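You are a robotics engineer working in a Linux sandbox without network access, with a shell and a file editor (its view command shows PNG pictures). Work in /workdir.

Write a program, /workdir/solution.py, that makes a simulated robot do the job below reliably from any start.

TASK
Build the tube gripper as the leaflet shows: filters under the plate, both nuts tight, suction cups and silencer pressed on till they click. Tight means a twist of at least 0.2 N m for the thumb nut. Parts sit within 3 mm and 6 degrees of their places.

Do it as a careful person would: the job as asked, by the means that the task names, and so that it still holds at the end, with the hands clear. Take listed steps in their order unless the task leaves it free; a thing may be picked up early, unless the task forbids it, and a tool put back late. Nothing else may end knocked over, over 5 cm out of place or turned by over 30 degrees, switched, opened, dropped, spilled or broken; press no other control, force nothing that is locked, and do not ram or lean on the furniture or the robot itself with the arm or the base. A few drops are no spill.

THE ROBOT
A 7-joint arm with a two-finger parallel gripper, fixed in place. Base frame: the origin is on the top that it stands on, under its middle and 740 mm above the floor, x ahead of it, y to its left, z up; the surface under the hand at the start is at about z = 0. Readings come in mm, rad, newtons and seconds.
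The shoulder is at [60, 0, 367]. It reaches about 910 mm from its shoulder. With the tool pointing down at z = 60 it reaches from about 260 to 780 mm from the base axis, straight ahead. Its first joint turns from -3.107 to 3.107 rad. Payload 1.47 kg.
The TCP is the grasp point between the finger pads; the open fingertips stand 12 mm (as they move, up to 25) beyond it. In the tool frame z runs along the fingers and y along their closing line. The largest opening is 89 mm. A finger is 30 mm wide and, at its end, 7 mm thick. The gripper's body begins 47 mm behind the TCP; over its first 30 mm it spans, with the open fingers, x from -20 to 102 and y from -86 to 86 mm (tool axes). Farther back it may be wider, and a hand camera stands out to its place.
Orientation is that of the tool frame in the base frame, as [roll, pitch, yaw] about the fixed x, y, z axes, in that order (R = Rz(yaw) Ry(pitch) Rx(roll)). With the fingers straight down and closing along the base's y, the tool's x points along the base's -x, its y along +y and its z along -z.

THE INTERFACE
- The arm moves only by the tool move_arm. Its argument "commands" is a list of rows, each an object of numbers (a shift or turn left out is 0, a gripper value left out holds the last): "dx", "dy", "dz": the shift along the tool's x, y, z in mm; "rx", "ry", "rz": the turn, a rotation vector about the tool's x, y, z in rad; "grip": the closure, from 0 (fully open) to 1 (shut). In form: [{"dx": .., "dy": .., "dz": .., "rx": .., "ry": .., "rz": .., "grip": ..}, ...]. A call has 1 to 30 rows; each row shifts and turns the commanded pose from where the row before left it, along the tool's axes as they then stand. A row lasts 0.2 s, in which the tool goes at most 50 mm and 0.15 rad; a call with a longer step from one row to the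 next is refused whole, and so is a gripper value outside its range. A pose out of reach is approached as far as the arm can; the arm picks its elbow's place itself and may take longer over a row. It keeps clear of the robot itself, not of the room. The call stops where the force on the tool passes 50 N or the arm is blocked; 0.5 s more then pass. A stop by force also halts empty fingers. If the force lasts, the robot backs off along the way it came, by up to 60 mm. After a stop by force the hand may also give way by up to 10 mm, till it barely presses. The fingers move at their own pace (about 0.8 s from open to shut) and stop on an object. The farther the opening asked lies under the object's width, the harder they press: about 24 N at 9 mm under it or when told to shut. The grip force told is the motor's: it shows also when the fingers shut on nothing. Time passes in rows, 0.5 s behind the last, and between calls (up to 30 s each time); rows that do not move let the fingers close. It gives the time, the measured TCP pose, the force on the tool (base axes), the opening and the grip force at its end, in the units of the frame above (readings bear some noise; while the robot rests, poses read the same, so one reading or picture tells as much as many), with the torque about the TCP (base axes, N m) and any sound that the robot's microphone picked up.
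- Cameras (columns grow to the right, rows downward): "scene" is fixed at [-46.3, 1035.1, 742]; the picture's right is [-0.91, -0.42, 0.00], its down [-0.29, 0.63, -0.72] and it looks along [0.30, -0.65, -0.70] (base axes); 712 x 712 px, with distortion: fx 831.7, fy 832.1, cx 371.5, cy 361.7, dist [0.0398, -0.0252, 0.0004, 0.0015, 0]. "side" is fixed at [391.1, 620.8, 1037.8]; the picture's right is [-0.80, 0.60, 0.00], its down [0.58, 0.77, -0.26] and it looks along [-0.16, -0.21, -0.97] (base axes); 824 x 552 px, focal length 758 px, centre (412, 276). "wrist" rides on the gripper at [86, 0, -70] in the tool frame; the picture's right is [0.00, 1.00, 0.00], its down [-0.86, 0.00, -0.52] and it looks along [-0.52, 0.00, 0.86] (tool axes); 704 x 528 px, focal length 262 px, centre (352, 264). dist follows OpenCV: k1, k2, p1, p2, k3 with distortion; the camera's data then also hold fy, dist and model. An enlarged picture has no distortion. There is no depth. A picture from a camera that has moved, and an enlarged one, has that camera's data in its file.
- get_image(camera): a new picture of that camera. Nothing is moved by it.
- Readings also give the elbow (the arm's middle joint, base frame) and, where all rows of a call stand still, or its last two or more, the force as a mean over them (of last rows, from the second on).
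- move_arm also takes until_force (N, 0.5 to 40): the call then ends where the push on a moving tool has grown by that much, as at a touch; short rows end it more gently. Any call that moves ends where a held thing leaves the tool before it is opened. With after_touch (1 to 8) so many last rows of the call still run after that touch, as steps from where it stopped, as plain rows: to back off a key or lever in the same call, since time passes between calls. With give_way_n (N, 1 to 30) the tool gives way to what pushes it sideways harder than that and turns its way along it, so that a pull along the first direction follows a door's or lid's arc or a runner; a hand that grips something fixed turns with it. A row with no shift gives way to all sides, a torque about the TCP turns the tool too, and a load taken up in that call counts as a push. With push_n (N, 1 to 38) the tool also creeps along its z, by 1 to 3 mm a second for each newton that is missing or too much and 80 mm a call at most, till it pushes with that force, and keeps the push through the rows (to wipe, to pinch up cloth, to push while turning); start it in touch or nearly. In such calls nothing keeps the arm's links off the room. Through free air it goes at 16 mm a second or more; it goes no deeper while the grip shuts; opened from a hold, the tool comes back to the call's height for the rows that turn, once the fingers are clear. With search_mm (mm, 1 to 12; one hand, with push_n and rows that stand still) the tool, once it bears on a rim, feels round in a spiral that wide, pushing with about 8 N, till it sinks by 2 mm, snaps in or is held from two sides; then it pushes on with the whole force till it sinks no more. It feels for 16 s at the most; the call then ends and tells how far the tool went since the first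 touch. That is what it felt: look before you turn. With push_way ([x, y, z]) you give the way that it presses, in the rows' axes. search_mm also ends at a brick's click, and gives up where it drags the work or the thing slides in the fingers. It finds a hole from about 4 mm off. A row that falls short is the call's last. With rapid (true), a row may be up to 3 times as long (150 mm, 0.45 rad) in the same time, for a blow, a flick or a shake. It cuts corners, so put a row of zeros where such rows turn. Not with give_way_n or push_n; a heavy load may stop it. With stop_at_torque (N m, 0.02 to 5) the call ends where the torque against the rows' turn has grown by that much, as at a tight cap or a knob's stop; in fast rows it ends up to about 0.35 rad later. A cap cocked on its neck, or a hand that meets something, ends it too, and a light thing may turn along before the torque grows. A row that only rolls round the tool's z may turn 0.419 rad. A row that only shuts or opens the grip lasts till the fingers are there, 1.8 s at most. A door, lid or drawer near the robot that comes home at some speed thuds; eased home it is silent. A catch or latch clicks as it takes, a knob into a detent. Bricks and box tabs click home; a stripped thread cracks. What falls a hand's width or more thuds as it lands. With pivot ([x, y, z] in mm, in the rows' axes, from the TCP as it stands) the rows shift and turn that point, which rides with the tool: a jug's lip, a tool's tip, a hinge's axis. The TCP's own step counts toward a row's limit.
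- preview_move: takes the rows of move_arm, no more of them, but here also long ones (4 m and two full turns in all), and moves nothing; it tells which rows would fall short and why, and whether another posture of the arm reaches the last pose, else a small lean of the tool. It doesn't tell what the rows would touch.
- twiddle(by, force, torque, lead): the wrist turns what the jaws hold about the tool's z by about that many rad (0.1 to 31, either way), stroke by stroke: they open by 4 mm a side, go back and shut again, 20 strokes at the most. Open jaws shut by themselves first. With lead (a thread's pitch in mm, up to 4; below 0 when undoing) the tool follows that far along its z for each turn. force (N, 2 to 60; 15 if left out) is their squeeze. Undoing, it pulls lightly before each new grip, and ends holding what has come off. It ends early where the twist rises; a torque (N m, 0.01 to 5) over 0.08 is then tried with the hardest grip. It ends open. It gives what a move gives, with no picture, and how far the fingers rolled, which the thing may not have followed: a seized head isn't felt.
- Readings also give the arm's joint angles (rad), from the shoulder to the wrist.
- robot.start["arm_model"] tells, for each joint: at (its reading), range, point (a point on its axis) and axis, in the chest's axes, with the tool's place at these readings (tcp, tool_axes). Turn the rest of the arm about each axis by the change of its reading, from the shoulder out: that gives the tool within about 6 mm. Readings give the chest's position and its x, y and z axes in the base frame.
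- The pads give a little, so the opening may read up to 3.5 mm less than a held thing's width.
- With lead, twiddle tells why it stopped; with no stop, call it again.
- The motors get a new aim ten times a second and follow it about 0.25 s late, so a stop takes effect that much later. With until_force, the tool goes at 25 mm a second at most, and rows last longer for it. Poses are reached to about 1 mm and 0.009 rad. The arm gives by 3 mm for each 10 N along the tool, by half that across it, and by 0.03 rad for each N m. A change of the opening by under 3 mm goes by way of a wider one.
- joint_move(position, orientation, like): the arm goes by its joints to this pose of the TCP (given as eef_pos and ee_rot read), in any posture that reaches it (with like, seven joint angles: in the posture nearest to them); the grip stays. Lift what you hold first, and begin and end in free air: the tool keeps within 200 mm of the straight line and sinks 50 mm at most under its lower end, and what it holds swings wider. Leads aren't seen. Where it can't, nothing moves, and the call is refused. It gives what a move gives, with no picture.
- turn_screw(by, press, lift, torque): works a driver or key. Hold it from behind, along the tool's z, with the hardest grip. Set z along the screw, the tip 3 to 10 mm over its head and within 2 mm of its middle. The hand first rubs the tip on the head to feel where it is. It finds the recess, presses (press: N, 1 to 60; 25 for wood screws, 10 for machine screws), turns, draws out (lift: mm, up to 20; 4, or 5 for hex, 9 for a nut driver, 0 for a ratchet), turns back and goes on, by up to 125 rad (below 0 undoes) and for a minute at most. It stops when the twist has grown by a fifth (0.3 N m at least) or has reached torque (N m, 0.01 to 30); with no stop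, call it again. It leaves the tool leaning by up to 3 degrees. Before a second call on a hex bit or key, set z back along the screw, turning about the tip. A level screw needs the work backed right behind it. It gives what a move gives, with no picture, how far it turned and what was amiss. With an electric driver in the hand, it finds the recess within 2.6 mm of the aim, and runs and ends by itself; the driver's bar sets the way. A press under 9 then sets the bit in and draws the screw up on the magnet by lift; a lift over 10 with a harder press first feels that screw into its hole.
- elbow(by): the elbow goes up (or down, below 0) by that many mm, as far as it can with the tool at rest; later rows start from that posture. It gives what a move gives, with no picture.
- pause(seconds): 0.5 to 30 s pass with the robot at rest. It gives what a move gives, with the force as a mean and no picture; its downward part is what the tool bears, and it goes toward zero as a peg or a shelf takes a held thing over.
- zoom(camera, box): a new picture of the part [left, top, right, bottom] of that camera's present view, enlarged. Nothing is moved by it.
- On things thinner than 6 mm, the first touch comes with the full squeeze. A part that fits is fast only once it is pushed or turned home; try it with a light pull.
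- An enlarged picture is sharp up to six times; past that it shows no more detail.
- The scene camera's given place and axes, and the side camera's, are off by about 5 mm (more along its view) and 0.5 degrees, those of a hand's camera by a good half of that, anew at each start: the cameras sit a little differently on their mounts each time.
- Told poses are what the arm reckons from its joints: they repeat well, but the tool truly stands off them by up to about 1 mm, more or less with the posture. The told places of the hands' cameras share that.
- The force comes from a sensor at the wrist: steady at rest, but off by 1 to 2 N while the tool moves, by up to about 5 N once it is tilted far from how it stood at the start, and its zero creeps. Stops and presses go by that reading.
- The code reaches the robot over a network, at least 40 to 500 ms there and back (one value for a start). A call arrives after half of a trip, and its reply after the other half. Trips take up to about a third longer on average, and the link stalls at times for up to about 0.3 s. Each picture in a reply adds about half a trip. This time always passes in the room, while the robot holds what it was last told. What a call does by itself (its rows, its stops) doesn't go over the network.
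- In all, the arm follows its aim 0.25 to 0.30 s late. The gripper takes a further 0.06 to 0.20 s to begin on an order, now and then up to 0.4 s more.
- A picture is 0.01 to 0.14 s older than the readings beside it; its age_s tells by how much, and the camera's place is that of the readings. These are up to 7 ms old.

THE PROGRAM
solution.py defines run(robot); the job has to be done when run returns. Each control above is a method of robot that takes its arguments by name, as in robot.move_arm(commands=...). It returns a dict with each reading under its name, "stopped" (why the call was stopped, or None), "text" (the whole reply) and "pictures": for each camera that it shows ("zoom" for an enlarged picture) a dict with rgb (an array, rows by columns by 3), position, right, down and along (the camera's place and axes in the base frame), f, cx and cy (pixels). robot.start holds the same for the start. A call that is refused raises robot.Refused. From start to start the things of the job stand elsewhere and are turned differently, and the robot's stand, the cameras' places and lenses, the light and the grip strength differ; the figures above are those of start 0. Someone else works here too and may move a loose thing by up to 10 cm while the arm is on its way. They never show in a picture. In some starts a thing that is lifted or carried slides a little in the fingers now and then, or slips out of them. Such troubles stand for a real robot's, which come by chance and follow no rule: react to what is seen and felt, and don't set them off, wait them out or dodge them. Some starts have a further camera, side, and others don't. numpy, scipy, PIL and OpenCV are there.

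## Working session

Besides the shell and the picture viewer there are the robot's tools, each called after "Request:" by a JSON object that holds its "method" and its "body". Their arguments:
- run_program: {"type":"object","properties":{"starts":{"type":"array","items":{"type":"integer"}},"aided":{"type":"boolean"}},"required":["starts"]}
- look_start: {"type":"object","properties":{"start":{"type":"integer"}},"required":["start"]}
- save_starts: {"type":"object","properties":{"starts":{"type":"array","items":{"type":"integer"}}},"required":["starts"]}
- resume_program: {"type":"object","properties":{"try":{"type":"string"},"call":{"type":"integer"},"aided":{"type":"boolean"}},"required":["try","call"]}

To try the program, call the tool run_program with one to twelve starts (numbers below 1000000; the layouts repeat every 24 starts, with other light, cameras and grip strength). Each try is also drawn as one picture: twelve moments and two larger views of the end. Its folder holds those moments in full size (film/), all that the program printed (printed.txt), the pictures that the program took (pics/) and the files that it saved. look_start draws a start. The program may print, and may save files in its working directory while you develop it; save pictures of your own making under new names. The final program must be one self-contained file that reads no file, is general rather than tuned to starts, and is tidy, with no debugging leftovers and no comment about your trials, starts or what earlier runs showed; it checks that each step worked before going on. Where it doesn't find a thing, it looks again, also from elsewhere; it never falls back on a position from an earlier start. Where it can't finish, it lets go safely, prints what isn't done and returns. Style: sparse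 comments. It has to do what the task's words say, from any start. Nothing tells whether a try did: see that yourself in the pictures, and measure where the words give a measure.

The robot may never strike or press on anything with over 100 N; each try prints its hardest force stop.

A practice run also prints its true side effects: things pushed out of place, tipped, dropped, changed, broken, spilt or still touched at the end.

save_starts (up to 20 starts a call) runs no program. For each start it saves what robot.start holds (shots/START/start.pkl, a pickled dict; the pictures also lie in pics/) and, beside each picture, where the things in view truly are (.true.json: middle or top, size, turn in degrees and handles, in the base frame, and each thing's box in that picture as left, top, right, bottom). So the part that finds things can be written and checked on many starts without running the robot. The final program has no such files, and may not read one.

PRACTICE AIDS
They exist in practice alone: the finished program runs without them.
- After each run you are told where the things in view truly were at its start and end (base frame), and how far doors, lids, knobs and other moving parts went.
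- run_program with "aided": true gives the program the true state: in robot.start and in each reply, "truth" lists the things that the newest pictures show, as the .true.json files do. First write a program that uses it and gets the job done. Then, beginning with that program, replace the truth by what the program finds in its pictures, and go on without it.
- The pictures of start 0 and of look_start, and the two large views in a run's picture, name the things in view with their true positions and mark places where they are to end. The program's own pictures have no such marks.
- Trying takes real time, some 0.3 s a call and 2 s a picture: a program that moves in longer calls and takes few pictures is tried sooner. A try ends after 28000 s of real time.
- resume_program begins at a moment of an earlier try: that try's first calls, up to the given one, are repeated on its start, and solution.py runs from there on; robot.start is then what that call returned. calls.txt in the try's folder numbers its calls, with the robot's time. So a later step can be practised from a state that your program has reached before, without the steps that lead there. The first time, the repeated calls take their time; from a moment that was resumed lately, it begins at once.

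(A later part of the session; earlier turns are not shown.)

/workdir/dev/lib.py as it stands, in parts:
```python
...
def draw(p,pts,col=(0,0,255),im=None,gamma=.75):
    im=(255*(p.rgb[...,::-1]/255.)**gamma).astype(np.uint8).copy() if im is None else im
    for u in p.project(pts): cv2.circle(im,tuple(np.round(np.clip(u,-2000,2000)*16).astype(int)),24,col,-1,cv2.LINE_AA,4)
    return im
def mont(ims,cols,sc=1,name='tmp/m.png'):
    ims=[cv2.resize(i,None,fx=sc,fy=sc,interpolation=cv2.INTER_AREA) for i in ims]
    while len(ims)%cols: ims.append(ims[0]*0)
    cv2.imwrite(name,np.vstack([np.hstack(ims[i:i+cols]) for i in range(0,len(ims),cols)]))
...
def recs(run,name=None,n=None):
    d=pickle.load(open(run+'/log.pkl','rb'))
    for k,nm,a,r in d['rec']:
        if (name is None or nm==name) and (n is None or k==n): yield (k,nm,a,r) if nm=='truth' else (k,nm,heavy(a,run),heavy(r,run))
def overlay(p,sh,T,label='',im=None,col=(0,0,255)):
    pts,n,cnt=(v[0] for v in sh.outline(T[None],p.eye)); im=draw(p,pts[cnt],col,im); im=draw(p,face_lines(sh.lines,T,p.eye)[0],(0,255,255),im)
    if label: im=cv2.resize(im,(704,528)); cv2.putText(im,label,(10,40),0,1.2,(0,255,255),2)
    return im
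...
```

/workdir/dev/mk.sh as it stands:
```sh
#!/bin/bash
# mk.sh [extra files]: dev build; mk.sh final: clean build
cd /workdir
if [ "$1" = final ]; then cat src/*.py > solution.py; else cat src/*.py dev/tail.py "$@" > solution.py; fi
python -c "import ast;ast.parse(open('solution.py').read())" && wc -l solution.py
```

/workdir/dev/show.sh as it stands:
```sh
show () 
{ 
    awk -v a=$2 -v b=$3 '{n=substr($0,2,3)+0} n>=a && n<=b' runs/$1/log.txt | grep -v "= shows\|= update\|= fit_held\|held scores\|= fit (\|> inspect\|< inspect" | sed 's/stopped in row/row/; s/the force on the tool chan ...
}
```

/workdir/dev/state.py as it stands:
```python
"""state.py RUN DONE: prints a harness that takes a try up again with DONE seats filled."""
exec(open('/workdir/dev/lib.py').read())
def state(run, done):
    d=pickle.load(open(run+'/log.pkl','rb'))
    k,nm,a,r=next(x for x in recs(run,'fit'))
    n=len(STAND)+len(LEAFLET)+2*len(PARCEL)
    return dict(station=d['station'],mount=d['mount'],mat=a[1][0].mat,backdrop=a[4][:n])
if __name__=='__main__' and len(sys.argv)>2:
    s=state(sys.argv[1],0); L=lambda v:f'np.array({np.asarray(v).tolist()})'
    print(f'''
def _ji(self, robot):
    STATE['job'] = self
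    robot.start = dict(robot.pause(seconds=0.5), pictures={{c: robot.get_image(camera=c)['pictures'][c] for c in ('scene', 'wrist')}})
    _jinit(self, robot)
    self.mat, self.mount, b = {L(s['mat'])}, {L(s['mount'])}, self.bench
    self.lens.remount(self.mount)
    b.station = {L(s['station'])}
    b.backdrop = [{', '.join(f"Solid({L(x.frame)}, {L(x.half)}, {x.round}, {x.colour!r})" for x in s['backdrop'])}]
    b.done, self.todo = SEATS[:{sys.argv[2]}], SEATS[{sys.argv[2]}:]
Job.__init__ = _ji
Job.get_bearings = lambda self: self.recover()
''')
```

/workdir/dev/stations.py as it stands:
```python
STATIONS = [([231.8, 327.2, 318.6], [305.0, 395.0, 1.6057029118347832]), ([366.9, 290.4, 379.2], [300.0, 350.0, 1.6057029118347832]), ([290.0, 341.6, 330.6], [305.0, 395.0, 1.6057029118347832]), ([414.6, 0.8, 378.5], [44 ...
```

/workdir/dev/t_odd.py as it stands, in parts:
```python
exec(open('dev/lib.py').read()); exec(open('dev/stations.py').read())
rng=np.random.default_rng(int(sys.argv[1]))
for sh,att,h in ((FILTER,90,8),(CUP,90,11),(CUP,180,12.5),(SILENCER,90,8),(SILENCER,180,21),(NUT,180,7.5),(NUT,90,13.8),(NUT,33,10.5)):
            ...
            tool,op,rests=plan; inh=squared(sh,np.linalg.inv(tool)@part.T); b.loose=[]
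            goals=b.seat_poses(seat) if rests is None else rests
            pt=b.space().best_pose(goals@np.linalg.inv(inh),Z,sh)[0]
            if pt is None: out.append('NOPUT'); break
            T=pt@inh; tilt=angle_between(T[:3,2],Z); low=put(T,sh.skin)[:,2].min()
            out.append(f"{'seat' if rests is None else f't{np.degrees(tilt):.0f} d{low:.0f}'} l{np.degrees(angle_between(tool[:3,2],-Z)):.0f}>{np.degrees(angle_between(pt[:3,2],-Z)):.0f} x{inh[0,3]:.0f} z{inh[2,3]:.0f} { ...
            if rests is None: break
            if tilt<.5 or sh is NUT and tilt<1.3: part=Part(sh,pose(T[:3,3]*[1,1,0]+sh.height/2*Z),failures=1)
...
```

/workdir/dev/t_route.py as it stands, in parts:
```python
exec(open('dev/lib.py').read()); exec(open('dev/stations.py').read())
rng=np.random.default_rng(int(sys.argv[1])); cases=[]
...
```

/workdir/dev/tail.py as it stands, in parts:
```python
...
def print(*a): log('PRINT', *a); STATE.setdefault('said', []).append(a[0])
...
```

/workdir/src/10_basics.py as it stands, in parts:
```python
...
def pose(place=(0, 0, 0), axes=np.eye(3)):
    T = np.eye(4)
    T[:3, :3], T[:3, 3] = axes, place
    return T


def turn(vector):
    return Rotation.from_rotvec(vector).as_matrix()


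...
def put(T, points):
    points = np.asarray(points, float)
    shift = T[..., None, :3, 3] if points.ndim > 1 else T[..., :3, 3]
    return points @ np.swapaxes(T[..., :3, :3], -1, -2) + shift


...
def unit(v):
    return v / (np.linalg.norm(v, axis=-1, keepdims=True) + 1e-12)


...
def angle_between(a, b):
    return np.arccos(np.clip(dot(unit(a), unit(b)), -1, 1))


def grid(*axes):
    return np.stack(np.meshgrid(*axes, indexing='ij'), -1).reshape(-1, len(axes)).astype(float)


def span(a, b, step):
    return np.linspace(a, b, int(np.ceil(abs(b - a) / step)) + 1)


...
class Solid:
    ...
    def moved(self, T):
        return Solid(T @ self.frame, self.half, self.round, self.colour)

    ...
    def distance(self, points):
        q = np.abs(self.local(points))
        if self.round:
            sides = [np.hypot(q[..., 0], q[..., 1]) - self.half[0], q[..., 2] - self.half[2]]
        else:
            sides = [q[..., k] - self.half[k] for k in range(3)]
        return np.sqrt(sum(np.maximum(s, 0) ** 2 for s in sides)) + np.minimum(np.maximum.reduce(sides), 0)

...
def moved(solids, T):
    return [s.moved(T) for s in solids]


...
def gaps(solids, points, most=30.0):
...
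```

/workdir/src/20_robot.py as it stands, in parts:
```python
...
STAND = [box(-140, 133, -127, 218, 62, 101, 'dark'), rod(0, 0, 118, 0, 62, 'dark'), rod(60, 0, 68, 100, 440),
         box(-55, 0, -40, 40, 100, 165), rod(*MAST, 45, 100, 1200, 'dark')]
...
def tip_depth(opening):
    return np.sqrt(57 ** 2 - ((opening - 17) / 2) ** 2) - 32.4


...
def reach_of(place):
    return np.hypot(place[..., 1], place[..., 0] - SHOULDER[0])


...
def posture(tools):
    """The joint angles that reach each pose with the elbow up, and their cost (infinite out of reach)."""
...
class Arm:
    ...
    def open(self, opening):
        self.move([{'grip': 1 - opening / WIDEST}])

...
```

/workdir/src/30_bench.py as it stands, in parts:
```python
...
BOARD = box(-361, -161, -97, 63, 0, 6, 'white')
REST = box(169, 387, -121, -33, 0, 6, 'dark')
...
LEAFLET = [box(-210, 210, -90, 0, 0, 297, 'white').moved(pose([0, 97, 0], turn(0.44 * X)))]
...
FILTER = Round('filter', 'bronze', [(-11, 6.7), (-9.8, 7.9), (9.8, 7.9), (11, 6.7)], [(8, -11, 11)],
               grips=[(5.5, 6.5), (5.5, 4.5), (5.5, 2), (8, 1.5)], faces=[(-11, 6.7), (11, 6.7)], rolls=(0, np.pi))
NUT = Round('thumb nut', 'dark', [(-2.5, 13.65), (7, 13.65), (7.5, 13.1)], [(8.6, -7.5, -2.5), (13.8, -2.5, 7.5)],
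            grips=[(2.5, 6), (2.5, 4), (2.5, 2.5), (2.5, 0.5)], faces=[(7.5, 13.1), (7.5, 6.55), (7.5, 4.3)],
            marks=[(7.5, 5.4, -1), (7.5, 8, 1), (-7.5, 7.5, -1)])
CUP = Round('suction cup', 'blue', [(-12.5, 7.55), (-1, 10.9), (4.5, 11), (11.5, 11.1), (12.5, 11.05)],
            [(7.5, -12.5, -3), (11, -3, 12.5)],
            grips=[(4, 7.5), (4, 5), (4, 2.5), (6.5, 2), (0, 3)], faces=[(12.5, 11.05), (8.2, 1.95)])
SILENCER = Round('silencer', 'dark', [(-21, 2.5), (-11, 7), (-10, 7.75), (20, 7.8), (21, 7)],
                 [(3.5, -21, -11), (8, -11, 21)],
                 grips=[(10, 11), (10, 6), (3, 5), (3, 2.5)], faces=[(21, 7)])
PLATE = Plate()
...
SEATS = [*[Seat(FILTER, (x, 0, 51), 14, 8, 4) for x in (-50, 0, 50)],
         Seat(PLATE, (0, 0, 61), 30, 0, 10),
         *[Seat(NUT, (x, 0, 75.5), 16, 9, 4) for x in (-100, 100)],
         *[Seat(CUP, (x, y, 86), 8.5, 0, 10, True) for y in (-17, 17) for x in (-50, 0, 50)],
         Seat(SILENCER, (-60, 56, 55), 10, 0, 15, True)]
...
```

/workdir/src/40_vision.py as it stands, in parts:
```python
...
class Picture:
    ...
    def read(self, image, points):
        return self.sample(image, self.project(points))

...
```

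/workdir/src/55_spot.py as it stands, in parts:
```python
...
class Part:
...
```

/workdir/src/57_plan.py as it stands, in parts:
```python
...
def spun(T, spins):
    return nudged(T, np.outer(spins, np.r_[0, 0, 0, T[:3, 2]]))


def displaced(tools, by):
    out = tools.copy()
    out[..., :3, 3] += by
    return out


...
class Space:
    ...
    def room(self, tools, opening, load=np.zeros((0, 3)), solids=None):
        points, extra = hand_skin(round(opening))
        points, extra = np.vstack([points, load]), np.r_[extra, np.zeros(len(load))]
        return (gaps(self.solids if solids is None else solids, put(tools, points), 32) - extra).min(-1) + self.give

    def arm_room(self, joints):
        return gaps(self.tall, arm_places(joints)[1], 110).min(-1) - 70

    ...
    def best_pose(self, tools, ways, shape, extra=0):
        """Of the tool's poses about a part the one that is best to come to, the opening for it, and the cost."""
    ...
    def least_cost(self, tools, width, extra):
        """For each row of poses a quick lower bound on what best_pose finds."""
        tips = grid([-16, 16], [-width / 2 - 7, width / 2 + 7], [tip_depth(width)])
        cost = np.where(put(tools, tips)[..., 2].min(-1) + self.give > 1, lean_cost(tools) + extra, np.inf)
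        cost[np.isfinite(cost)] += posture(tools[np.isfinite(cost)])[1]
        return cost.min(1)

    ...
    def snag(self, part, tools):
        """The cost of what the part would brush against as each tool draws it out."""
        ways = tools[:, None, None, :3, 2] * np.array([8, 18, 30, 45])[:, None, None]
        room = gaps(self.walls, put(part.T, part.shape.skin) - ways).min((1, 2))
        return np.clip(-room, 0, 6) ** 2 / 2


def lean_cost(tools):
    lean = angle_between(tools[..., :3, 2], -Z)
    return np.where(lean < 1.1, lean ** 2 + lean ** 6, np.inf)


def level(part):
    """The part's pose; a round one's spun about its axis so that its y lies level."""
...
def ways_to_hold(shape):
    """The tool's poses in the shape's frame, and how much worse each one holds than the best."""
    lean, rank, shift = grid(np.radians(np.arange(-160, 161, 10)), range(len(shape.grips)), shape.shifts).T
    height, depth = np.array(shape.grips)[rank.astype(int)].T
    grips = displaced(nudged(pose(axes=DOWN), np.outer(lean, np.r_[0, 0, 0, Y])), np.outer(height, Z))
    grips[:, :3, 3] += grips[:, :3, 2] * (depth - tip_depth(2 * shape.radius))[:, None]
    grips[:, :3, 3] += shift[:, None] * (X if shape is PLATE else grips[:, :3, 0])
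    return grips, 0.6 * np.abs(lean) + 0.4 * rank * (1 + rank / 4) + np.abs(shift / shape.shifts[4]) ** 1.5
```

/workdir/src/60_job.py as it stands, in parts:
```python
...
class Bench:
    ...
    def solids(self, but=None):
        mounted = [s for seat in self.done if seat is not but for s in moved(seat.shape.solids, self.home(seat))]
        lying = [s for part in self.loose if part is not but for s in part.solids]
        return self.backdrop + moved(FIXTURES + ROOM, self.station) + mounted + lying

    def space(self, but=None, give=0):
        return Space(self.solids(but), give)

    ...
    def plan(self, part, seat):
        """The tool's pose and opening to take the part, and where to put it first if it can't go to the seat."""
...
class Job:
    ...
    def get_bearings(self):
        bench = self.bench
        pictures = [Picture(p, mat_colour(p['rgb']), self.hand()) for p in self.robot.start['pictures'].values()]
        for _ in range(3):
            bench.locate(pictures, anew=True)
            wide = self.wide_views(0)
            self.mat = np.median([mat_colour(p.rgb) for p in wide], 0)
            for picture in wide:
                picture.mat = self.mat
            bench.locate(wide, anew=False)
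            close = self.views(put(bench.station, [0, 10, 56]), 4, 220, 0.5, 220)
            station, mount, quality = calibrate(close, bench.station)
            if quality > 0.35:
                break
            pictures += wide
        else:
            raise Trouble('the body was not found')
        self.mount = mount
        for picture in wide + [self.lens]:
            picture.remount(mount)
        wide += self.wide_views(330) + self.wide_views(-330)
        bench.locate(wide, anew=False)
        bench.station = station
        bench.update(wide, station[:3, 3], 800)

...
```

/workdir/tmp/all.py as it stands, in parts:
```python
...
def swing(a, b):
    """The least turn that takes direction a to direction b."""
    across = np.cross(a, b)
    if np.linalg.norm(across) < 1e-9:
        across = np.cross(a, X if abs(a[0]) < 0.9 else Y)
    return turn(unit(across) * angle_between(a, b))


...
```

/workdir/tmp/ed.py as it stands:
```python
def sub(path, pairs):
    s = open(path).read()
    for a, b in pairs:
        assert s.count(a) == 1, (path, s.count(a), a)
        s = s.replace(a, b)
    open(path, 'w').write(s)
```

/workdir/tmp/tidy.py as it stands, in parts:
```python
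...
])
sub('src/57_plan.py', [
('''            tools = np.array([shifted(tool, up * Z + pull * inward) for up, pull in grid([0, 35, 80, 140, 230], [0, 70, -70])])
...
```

Request:
{"method": "resume_program", "body": {"try": "runs/036_start104", "call": 526, "aided": false}}

```text
start 104: the program ran to its end; ended at 1019 s after 89 calls; force stops 0; side effects: none; picture: runs/037_start104/film.png
truly, at the start (base frame, mm): bronze filter middle [547.0, 490.0, 11.0], turned 33.0 degrees; bronze filter middle [573.0, 150.0, 11.0], turned -106.0 degrees; bronze filter middle [598.0, 113.0, 11.0], turned 54.0 degrees; cup plate middle [729.0, 396.0, 27.0], turned -113.0 degrees; thumb nut middle [308.0, 10.0, 14.0], turned 70.0 degrees; thumb nut middle [498.0, 32.0, 8.0], turned 27.0 degrees; suction cup middle [326.0, 81.0, 19.0], turned -39.0 degrees; suction cup middle [301.0, -102.0, 19.0], turned 151.0 degrees; suction cup middle [259.0, 232.0, 13.0], turned -121.0 degrees; suction cup middle [340.0, 281.0, 13.0], turned -50.0 degrees; suction cup middle [373.0, 221.0, 13.0], turned 171.0 degrees; suction cup middle [529.0, 101.0, 13.0], turned -176.0 degrees; silencer middle [230.0, 90.0, 21.0], turned -150.0 degrees; leaflet middle [708.0, -42.0, 133.0], turned -135.0 degrees; taped parcel middle [385.0, -357.0, 28.0], turned -133.0 degrees
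truly, at the end (base frame, mm): bronze filter middle [499.0, 208.0, 51.0], turned 27.0 degrees; bronze filter middle [463.0, 173.0, 51.0], turned -110.0 degrees; bronze filter middle [429.0, 138.0, 51.0], turned 55.0 degrees; cup plate middle [463.0, 173.0, 68.0], turned -135.0 degrees; thumb nut middle [392.0, 102.0, 75.0], turned 51.0 degrees; thumb nut middle [534.0, 244.0, 75.0], turned 36.0 degrees; suction cup middle [475.0, 161.0, 86.0], turned -52.0 degrees; suction cup middle [439.0, 126.0, 86.0], turned 135.0 degrees; suction cup middle [451.0, 185.0, 86.0], turned -32.0 degrees; suction cup middle [415.0, 150.0, 86.0], turned 55.0 degrees; suction cup middle [486.0, 221.0, 86.0], turned 56.0 degrees; suction cup middle [510.0, 197.0, 86.0], turned 154.0 degrees; silencer middle [381.0, 170.0, 55.0], turned -140.0 degrees; leaflet middle [708.0, -42.0, 133.0], turned -135.0 degrees
The tube gripper is built. retries 1
```

```bash
cd /workdir && source dev/show.sh; show 037_start104 0 560 200 | grep -v "loose\|move_arm {} " | cut -c1-170 | head -60
```

```text
[ 1 875] pause {'seconds': 0.5} p [384.7, 169.2, 137.7] F [0.1, -0.7, -0.2] w 0.0 
[ 3 875] > recover ()
[ 5 879] move_arm {'until_force': 15} p [398.2, 161.4, 180.5] F [0.1, -0.6, -0.4] w 36.0 
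[ 5 879] > look_round ([398.2 161.4 180.5])
[ 12 888] > fill (<seat silencer (-60, 56, 55)>)
[ 17 895] = grasp (<silencer [289.9 121.3 8.1]/89.6 q1.00>, array(24, 4, 4)) -> (None, None, inf) 
[ 17 895] = grasp (<silencer [289.9 121.3 8.1]/89.6 q1.00>, array(48, 4, 4)) -> (None, None, inf) 
[ 17 895] = grasp (<silencer [289.9 121.3 8.1]/89.6 q1.00>, array(48, 4, 4)) -> (None, None, inf) 
[ 17 895] = grasp (<silencer [289.9 121.3 8.1]/89.6 q1.00>, array(96, 4, 4)) -> (None, None, inf) 
[ 17 895] = grasp (<silencer [289.9 121.3 8.1]/89.6 q1.00>, array(36, 4, 4)) -> ([282.4 124.4 31.1]/162.3, 30, 5.65) 
[ 17 895] = grasp (<silencer [289.9 121.3 8.1]/89.6 q1.00>, array(36, 4, 4)) -> ([282.4 124.4 31.1]/162.3, 30, 5.60) 
[ 17 895] = grasp (<silencer [289.9 121.3 8.1]/89.6 q1.00>, array(36, 4, 4)) -> ([282.4 124.4 31.1]/162.3, 30, 5.59) 
[ 17 895] > pick (<silencer [289.9 121.3 8.1]/89.6 q1.00>, [282.4 124.4 31.1]/162.3, 30)
[ 24 908] move_arm {'until_force': 4} p [282.2, 125.4, 31.6] F [0.2, -0.3, 0.1] w 30.4 
[ 26 912] move_arm {'until_force': 12} p [283.5, 137.5, 72.1] F [0.0, -0.3, -0.2] w 0.0 row 9: the held thing left the tool; the commanded pose is now the measured one 
[ 26 912] ! pick Trouble('the silencer did not come along')
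[ 26 912] PRINT Trying again: the silencer did not come along.
[ 26 912] > recover ()
[ 28 916] move_arm {'until_force': 15} p [284.6, 150.6, 115.1] F [0.2, -0.6, 0.2] w 36.0 
[ 28 916] > look_round ([284.6 150.6 115.1])
[ 39 933] = grasp (<silencer [320.2 121.3 8.3]/89.9 q1.00>, array(24, 4, 4)) -> (None, None, inf) 
[ 39 933] = grasp (<silencer [320.2 121.3 8.3]/89.9 q1.00>, array(48, 4, 4)) -> (None, None, inf) 
[ 39 933] = grasp (<silencer [320.2 121.3 8.3]/89.9 q1.00>, array(48, 4, 4)) -> (None, None, inf) 
[ 39 933] = grasp (<silencer [320.2 121.3 8.3]/89.9 q1.00>, array(96, 4, 4)) -> (None, None, inf) 
[ 39 933] = grasp (<silencer [320.2 121.3 8.3]/89.9 q1.00>, array(36, 4, 4)) -> (None, None, inf) 
[ 39 933] = grasp (<silencer [320.2 121.3 8.3]/89.9 q1.00>, array(36, 4, 4)) -> (None, None, inf) 
[ 39 933] = grasp (<silencer [320.2 121.3 8.3]/89.9 q1.00>, array(36, 4, 4)) -> ([320.2 125.6 31.1]/139.9, 23, 8.35) 
[ 39 933] > pick (<silencer [320.2 121.3 8.3]/89.9 q1.00>, [320.2 125.6 31.1]/139.9, 23)
[ 47 948] move_arm {'until_force': 4} p [320.0, 124.7, 30.9] F [-0.1, -0.4, 0.1] w 23.2 
[ 49 952] move_arm {'until_force': 12} p [319.1, 154.6, 65.7] F [0.0, -0.8, 0.0] w 16.0 
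[ 55 958] > put_down (30)
[ 56 961] move_arm {'until_force': 4} p [397.8, 382.4, 31.0] F [-0.1, -0.9, 1.2] w 16.0 row 13: touch
[ 63 973] = grasp (<silencer [399.5 378.6 8.2]/89.8 q1.00>, array(24, 4, 4)) -> ([404.9 367.2 30.2]/140.2, 30, 8.14) 
[ 63 973] = grasp (<silencer [399.5 378.6 8.2]/89.8 q1.00>, array(48, 4, 4)) -> (None, None, inf) 
[ 63 973] = grasp (<silencer [399.5 378.6 8.2]/89.8 q1.00>, array(48, 4, 4)) -> (None, None, inf) 
[ 63 973] = grasp (<silencer [399.5 378.6 8.2]/89.8 q1.00>, array(96, 4, 4)) -> ([403.3 370.6 30.4]/150.2, 30, 6.90) 
[ 63 973] > pick (<silencer [399.5 378.6 8.2]/89.8 q1.00>, [404.9 367.2 30.2]/140.2, 30)
[ 71 990] move_arm {'until_force': 4} p [405.0, 367.5, 29.4] F [0.4, -1.0, 0.0] w 30.4 
[ 73 994] move_arm {'until_force': 12} p [417.6, 339.9, 64.8] F [0.2, -0.7, -0.1] w 16.0 
[ 73 994] > insert (<seat silencer (-60, 56, 55)>)
[ 80 1005] move_arm {'until_force': 15} p [381.2, 191.5, 66.7] F [-1.8, -1.6, 9.7] w 16.0 snap 
[ 83 1008] > verify (<seat silencer (-60, 56, 55)>, (pic83))
[ 83 1008] < verify -> True 
[ 88 1016] > verify (<seat thumb nut (-100, 0, 75.5)>, (pic86, pic88))
[ 88 1016] < verify -> True 
[ 88 1016] > verify (<seat thumb nut (100, 0, 75.5)>, (pic86, pic88))
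[ 88 1016] < verify -> True 
[ 88 1016] > verify (<seat suction cup (-50, -17, 86)>, (pic86, pic88))
[ 88 1016] < verify -> True 
[ 88 1016] > verify (<seat suction cup (0, -17, 86)>, (pic86, pic88))
[ 88 1016] < verify -> True 
[ 88 1016] > verify (<seat suction cup (50, -17, 86)>, (pic86, pic88))
[ 88 1016] < verify -> True 
[ 88 1016] > verify (<seat suction cup (-50, 17, 86)>, (pic86, pic88))
[ 88 1016] < verify -> True 
[ 88 1016] > verify (<seat suction cup (0, 17, 86)>, (pic86, pic88))
[ 88 1016] < verify -> True 
[ 88 1016] > verify (<seat suction cup (50, 17, 86)>, (pic86, pic88))
[ 88 1016] < verify -> True 
[ 88 1016] > verify (<seat silencer (-60, 56, 55)>, (pic86, pic88))
```

```bash
cd /workdir && cat > tmp/t_g.py <<'E'
exec(open('/workdir/dev/lib.py').read())
exec(open('/workdir/dev/state.py').read().split("\n",2)[2].split("if __name__")[0])
run='runs/037_start104'
s=state('runs/036_start104',12); b=Bench(); b.station,b.backdrop,b.done=s['station'],s['backdrop'],SEATS[:12]
ims=[]
for k,nm,a,r in recs(run,'fit'):
    if k in (17,39) and a[0] is SILENCER and r[1]>.5 and not any(k==x for x,_ in ims):
        part=Part(SILENCER,r[0],failures=1); b.loose=[part]
        tool,op,rests=b.plan(part,SEATS[12]); h=np.linalg.inv(tool)@part.T
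        print(k,'station',put(np.linalg.inv(b.station),part.place),b.station[:3,:3].T@part.T[:3,2],'in hand',h[:3,3],h[:3,2],'ends',put(h,[[0,0,-11],[0,0,21]]),'tip',tip_depth(16))
        p=a[1][0]; im=overlay(p,SILENCER,part.T)
        hh=8; t=tip_depth(16); pts=np.vstack([grid(span(-16,16,1),[-hh,hh],[t]),grid([-16,16],[-hh,hh],span(t-20,t,1))])
        ims.append((k,draw(p,put(tool,pts),(0,255,0),im)))
mont([i for _,i in ims],2,1)
E
python tmp/t_g.py
```

```text
Traceback (most recent call last):
  File "/workdir/tmp/t_g.py", line 6, in <module>
    for k,nm,a,r in recs(run,'fit'):
                    ~~~~^^^^^^^^^^^
  File "<string>", line 27, in recs
  File "<string>", line 22, in heavy
  File "<string>", line 22, in heavy
  File "<string>", line 18, in heavy
ValueError: 14 is not in list
```

View /workdir/tmp/m.png

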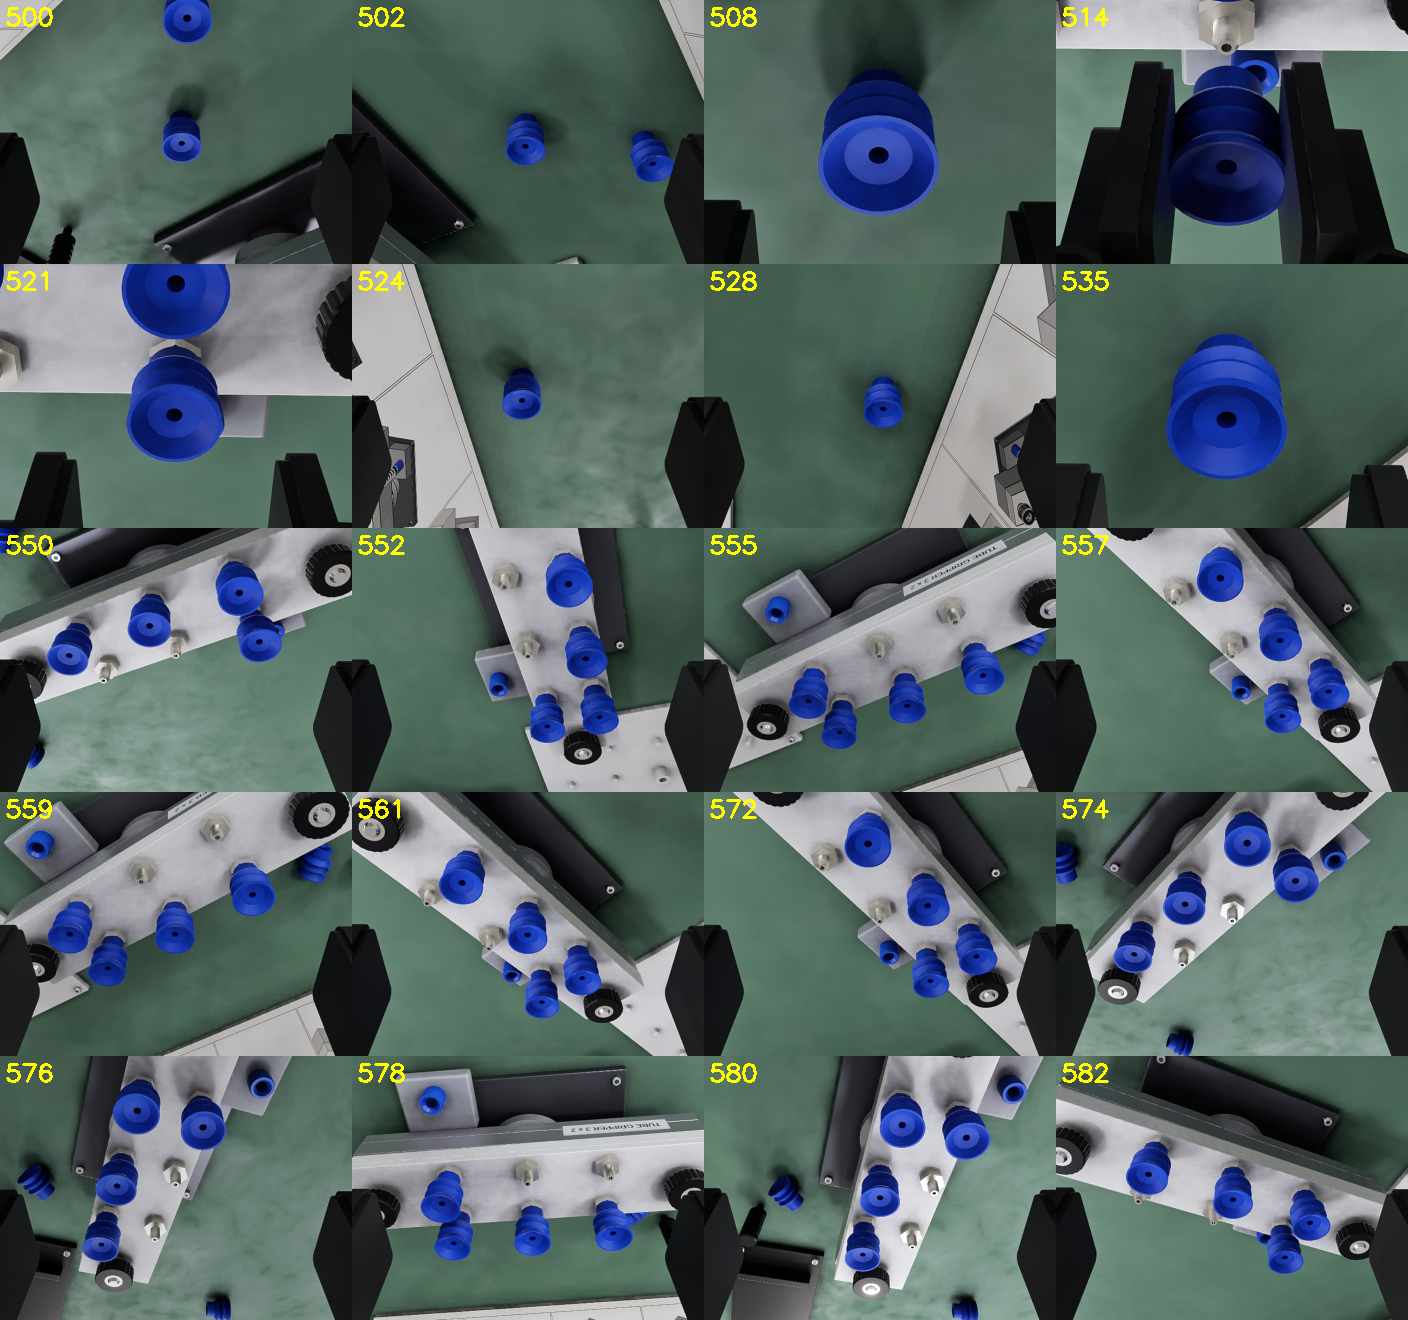

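```bash
cd /workdir && sed -i "s#run='runs/037_start104'#run='runs/036_start104'#; s#recs(run,'fit'):#recs(run,'fit',547):#; s#k in (17,39)#k in (547,)#; s#mont(\[i for _,i in ims\],2,1)#mont([i for _,i in ims],1,1)#" tmp/t_g.py && rm tmp/m.png && python tmp/t_g.py
```

```text
547 station [-159.52   85.24    8.37] [ 0.96 -0.29  0.01] in hand [ 9.05  0.   22.62] [ 0.98 -0.   -0.17] ends [[-1.79  0.   24.53]
 [29.73  0.   18.97]] tip 24.59780697535652
```

```bash
cd /workdir && cat >> tmp/t_g.py <<'E'
sp=b.space(part); grips,prices=ways_to_hold(SILENCER)
lean, rank, shift = grid(np.arange(-160, 161, 10), range(4), SILENCER.shifts).T
for k in np.flatnonzero((np.abs(lean)==90)&(shift==0)&(rank>=1)):
    tools=spun(level(part),SILENCER.spins)@grips[k]; i=lean_cost(tools).argmin(); t=tools[i:i+1]
    j,c=posture(t); jb,cb=posture(displaced(t,45*Z))
    print(lean[k],rank[k],'price',prices[k].round(2),'j',j[0],c,cb,'floor',sp.room(t,16,solids=sp.floors),'walls',sp.room(t,30,solids=sp.walls),'arm',sp.arm_room(j),'best',sp.best_pose(tools,-tools[:,:3,2],SILENCER,sp.snag(part,tools))[2])
E
python tmp/t_g.py
```

```text
547 station [-159.52   85.24    8.37] [ 0.96 -0.29  0.01] in hand [ 9.05  0.   22.62] [ 0.98 -0.   -0.17] ends [[-1.79  0.   24.53]
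 [29.73  0.   18.97]] tip 24.59780697535652
-90.0 1.0 price 1.44 j [ 0.49  0.36  0.    2.89 -0.   -0.12 -0.  ] [inf] [inf] floor [2.31] walls [4.71] arm [40.] best inf
-90.0 2.0 price 2.14 j [ 0.49  0.35  0.    2.92 -0.   -0.14 -0.  ] [inf] [inf] floor [3.24] walls [7.82] arm [40.] best inf
-90.0 3.0 price 3.04 j [ 0.49  0.34  0.    2.92 -0.   -0.13 -0.  ] [inf] [inf] floor [5.74] walls [7.83] arm [40.] best inf
90.0 1.0 price 1.44 j [ 0.49  0.36  0.    2.89 -0.   -0.12  3.14] [inf] [inf] floor [2.31] walls [22.] arm [40.] best inf
90.0 2.0 price 2.14 j [ 0.49  0.35  0.    2.92 -0.   -0.14  3.14] [inf] [inf] floor [3.24] walls [22.] arm [40.] best inf
90.0 3.0 price 3.04 j [ 0.49  0.34  0.    2.92 -0.   -0.13  3.14] [inf] [inf] floor [5.74] walls [22.] arm [40.] best inf
```

```bash
cd /workdir && cat > tmp/t_g2.py <<'E'
exec(open('tmp/t_g.py').read().split("sp=b.space")[0])
sp=b.space(part); grips,prices=ways_to_hold(SILENCER)
lean, rank, shift = grid(np.arange(-160, 161, 10), range(4), SILENCER.shifts).T
out=[]
for k in np.flatnonzero(np.abs(np.abs(lean)-90)<65):
    tools=spun(level(part),SILENCER.spins)@grips[k]
    if not np.isfinite(sp.least_cost(tools[None],16,0)[0]): continue
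    t,op,c=sp.best_pose(tools,-tools[:,:3,2],SILENCER,sp.snag(part,tools))
    if t is None: continue
    ax=put(np.linalg.inv(grips[k]),np.outer(np.arange(-10,20.1),Z)); d=np.minimum(tip_depth(16)-ax[:,2],16-np.abs(ax[:,0]))
    out.append((c+prices[k],lean[k],rank[k],shift[k],d.max(),(d>1).sum(),op,np.degrees(angle_between(t[:3,2],-Z))))
for o in sorted(out)[:14]: print(np.round(o,1))
E
python tmp/t_g2.py
```

```text
547 station [-159.52   85.24    8.37] [ 0.96 -0.29  0.01] in hand [ 9.05  0.   22.62] [ 0.98 -0.   -0.17] ends [[-1.79  0.   24.53]
 [29.73  0.   18.97]] tip 24.59780697535652
[  5.5 -80.    3.  -12.    2.7  12.   30.   17.6]
[  5.5 -80.    1.   -9.    6.   27.   30.    9.4]
[  5.5 -80.    3.    0.    4.4  24.   30.    9.4]
[  5.6 -80.    2.   -5.    5.9  24.   30.    9.4]
[  5.7 -80.    2.   -9.    5.2  20.   30.    9.4]
[  5.8 -80.    2.  -12.    4.8  17.   30.    9.4]
[  6.  -80.    1.  -12.    5.7  24.   30.    9.4]
[  6.  -80.    3.    5.    5.2  26.   30.    9.4]
[ 6.  80.   3.  12.   2.7 12.  30.  17.6]
[  6.  -80.    3.   -5.    3.7  19.   30.    9.4]
[  6.2 -80.    3.   -9.    3.1  15.   30.    9.4]
[  6.8 -80.    3.    9.    5.5  24.   30.    9.4]
[  7.9 -80.    3.   12.    5.5  21.   30.    9.4]
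```

```bash
cd /workdir && python - <<'E'
exec(open('tmp/ed.py').read())
sub('src/57_plan.py', [
('''    return grips, 0.6 * np.abs(lean) + 0.4 * rank * (1 + rank / 4) + np.abs(shift / shape.shifts[4]) ** 1.5
''','''    prices = 0.6 * np.abs(lean) + 0.4 * rank * (1 + rank / 4) + np.abs(shift / shape.shifts[4]) ** 1.5
    if shape is not PLATE:
        axis = put(np.linalg.inv(grips), np.outer(shape.flanks, Z))
        bite = np.minimum(tip_depth(2 * shape.radius) - axis[..., 2], 16 - np.abs(axis[..., 0])).max(1)
        prices += 1.5 * np.maximum(4 - bite, 0)
    return grips, prices
''')])
s=open('dev/t_odd.py').read()
s=s.replace("rng=np.random","def swing(a,b): return turn(unit(np.cross(a,b))*angle_between(a,b))\nrng=np.random").replace("range(4)","range(3)").replace(" {t:.0f}s\")\n            if rests",  "\")\n            if rests")
open('dev/t_odd.py','w').write(s)
E
python tmp/t_g2.py | head -4; (timeout 560 python dev/t_odd.py 1 > tmp/a0.txt &  timeout 560 python dev/t_odd.py 2 > tmp/a1.txt; wait); cat tmp/a0.txt tmp/a1.txt | cut -c1-150
```

```text
547 station [-159.52   85.24    8.37] [ 0.96 -0.29  0.01] in hand [-0.85 -0.   20.33] [ 0.98 -0.   -0.17] ends [[-11.68  -0.    22.24]
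 [ 19.83  -0.    16.69]] tip 24.59780697535652
[  5.5 -80.    1.   -9.    6.   27.   30.    9.4]
[  5.5 -80.    3.    0.    4.4  24.   30.    9.4]
filter 90
     t14 d4 l40>36 x8 z24 | seat l10>10 x1 z26
     t14 d4 l30>46 x4 z25 | seat l0>0 x0 z24
     t14 d4 l20>56 x-0 z24 | seat l0>0 x0 z24
suction cup 90
     t66 d4 l0>24 x4 z17 | seat l40>50 x-2 z25
     seat l30>60 x6 z26
     t14 d4 l25>56 x3 z25 | seat l0>0 x0 z21
suction cup 180
     t90 d5 l60>30 x-6 z20 | seat l30>60 x6 z26
     t90 d5 l60>30 x-6 z20 | seat l30>60 x6 z26
     t90 d5 l60>30 x-6 z20 | seat l40>50 x-2 z25
silencer 90
     t14 d4 l20>56 x2 z23 | seat l0>0 x0 z24
     t14 d4 l20>56 x2 z23 | seat l10>10 x2 z23
     seat l30>60 x6 z24
silencer 180
     t100 d6 l40>40 x-2 z17 | seat l40>50 x-10 z22
     t100 d6 l40>40 x2 z17 | seat l40>50 x-10 z22
     t100 d6 l40>40 x2 z17 | seat l40>50 x-7 z24
thumb nut 180
     t100 d6 l30>50 x8 z22 | seat l40>50 x2 z23
     t100 d6 l30>50 x8 z22 | seat l30>60 x2 z22
     t100 d6 l30>50 x8 z22 | seat l30>60 x2 z22
thumb nut 90
     t14 d4 l20>56 x-7 z21 | seat l0>0 x0 z21
     seat l40>50 x2 z23
     t14 d4 l20>56 x-7 z21 | seat l0>0 x-0 z21
thumb nut 33
     seat l11>40 x7 z20
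     seat l13>20 x-1 z21
     seat l7>40 x2 z20
filter 90
     t14 d4 l40>36 x-8 z24 | seat l0>0 x0 z24
     t0 d4 l50>40 x-5 z27 | seat l0>0 x0 z24
     t14 d4 l40>36 x8 z24 | seat l0>0 x-0 z24
suction cup 90
     seat l40>50 x2 z25
     t66 d4 l15>24 x4 z20 | t0 d0 l40>50 x0 z27 | seat l10>10 x1 z21
     seat l33>60 x-3 z26
suction cup 180
     t100 d6 l30>50 x0 z22 | seat l30>60 x-2 z22
     t100 d6 l30>50 x0 z22 | seat l30>60 x-2 z24
     t100 d6 l40>40 x-5 z22 | seat l40>50 x-2 z25
silencer 90
     t14 d4 l20>56 x2 z23 | seat l10>10 x2 z23
     seat l40>50 x7 z24
     seat l40>50 x-10 z22
silencer 180
     t100 d6 l40>40 x-2 z17 | t14 d4 l20>56 x2 z23 | seat l10>10 x2 z23
     t100 d6 l40>40 x-2 z17 | t14 d4 l20>56 x2 z23 | seat l10>10 x2 z23
     t100 d6 l40>40 x2 z17 | t14 d4 l20>56 x2 z23 | seat l10>10 x2 z23
thumb nut 180
     t100 d6 l30>50 x8 z22 | seat l30>60 x2 z22
     t100 d6 l30>50 x8 z22 | seat l30>60 x2 z22
     t100 d6 l30>50 x8 z22 | seat l30>60 x2 z22
thumb nut 90
     t66 d4 l15>24 x2 z18 | seat l0>0 x0 z21
     seat l30>60 x2 z22
     seat l40>50 x-2 z23
thumb nut 33
     seat l16>30 x1 z23
     seat l13>20 x-1 z21
     seat l7>40 x2 z20
```

```bash
cd /workdir && cat > dev/t_land.py <<'E'
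exec(open('dev/lib.py').read()); exec(open('dev/stations.py').read())
rng=np.random.default_rng(int(sys.argv[1])); t0=time.time(); n=bad=0
while time.time()-t0<float(sys.argv[2]):
    sh,att,h=((FILTER,90,8),(CUP,90,11),(CUP,90,11),(CUP,180,12.5),(SILENCER,90,8),(NUT,180,7.5),(NUT,0,7.5))[rng.integers(7)]
    x,y,yaw=STATIONS[rng.integers(24)][1]; b=Bench(); b.station=pose([x,y,0],turn(yaw*Z)); b.backdrop=STAND+moved(LEAFLET,b.station@pose([0,-320,0]))
    seats=[s for s in SEATS if s.shape is sh]; seat=seats[rng.integers(len(seats))]; b.done=SEATS[:SEATS.index(seat)]
    while 1:
        q=np.array([rng.normal(0,110),rng.normal(20,80),h])
        q[2]+=8*(abs(q[0])<75 and abs(q[1])<55)+6*(BOARD.distance(q*[1,1,0]+3*Z)<0 or REST.distance(q*[1,1,0]+3*Z)<0)
        part=Part(sh,pose(put(b.station,q),turn(rng.uniform(0,7)*Z)@turn(np.radians(att)*X)),failures=2)
        if gaps(b.solids(),put(part.T,sh.skin)).min()>-.5: break
    b.loose=[part]; t=time.time(); plan=b.plan(part,seat); n+=1
    if plan is None: bad+=1; print(sh.name,att,q.round(),'axis',(b.station[:3,:3].T@part.T[:3,2]).round(1),'reach',reach_of(part.place).round(),f'{time.time()-t:.0f}s',flush=True)
print(bad,'of',n)
E
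(python dev/t_land.py 1 480 > tmp/a0.txt & python dev/t_land.py 2 480 > tmp/a1.txt; wait); cat tmp/a0.txt tmp/a1.txt
```

```text
thumb nut 0 [66. 23. 16.] axis [0. 0. 1.] reach 428.0 31s
suction cup 180 [99. -8. 12.] axis [-0. -0. -1.] reach 429.0 6s
suction cup 180 [85. 35. 12.] axis [ 0. -0. -1.] reach 389.0 5s
thumb nut 180 [49. 57.  8.] axis [ 0. -0. -1.] reach 384.0 2s
thumb nut 0 [-93.  -6.   8.] axis [0. 0. 1.] reach 372.0 22s
suction cup 90 [ 56. -14.  19.] axis [-1.   0.1  0. ] reach 431.0 46s
thumb nut 180 [-99. -11.   8.] axis [ 0.  0. -1.] reach 356.0 3s
suction cup 180 [ 91. -26.  12.] axis [-0.  0. -1.] reach 472.0 7s
filter 90 [68. -8. 16.] axis [-0.  1.  0.] reach 485.0 37s
suction cup 90 [-96.  26.  11.] axis [-0.2 -1.   0. ] reach 554.0 43s
silencer 90 [-95.  70.   8.] axis [-0.8 -0.6  0. ] reach 347.0 9s
thumb nut 180 [-101.  -30.    8.] axis [-0.  0. -1.] reach 359.0 3s
filter 90 [-49.  -3.  16.] axis [-1.  0.  0.] reach 410.0 42s
suction cup 90 [86. 31. 11.] axis [ 0.3 -0.9  0. ] reach 414.0 35s
suction cup 180 [ 95. -19.  12.] axis [-0.  0. -1.] reach 279.0 5s
suction cup 90 [125.  21.  11.] axis [-0.8  0.6  0. ] reach 521.0 21s
filter 90 [70. 18. 16.] axis [ 0.6 -0.8  0. ] reach 502.0 42s
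17 of 58
thumb nut 180 [50. 12. 16.] axis [ 0. -0. -1.] reach 468.0 9s
suction cup 90 [-124.  -14.   11.] axis [-0. -1.  0.] reach 355.0 30s
filter 90 [46. -2. 16.] axis [-1.  -0.2  0. ] reach 421.0 37s
filter 90 [ 61. -16.  16.] axis [-1.   0.1  0. ] reach 367.0 43s
suction cup 90 [-98. -19.  11.] axis [0.4 0.9 0. ] reach 332.0 23s
thumb nut 0 [-89.   4.   8.] axis [0. 0. 1.] reach 557.0 28s
suction cup 90 [-97.  28.  11.] axis [-0.7  0.7  0. ] reach 331.0 18s
thumb nut 180 [82. -3.  8.] axis [-0.  0. -1.] reach 451.0 3s
suction cup 90 [95.  6. 11.] axis [-1.  -0.1  0. ] reach 419.0 28s
suction cup 90 [-75.  -4.  19.] axis [-0.5 -0.8  0. ] reach 322.0 60s
10 of 60
```

```bash
cd /workdir && awk 'length>120 {print FILENAME":"FNR": "length}' src/*.py; dev/mk.sh
```

```text
1706 solution.py
```

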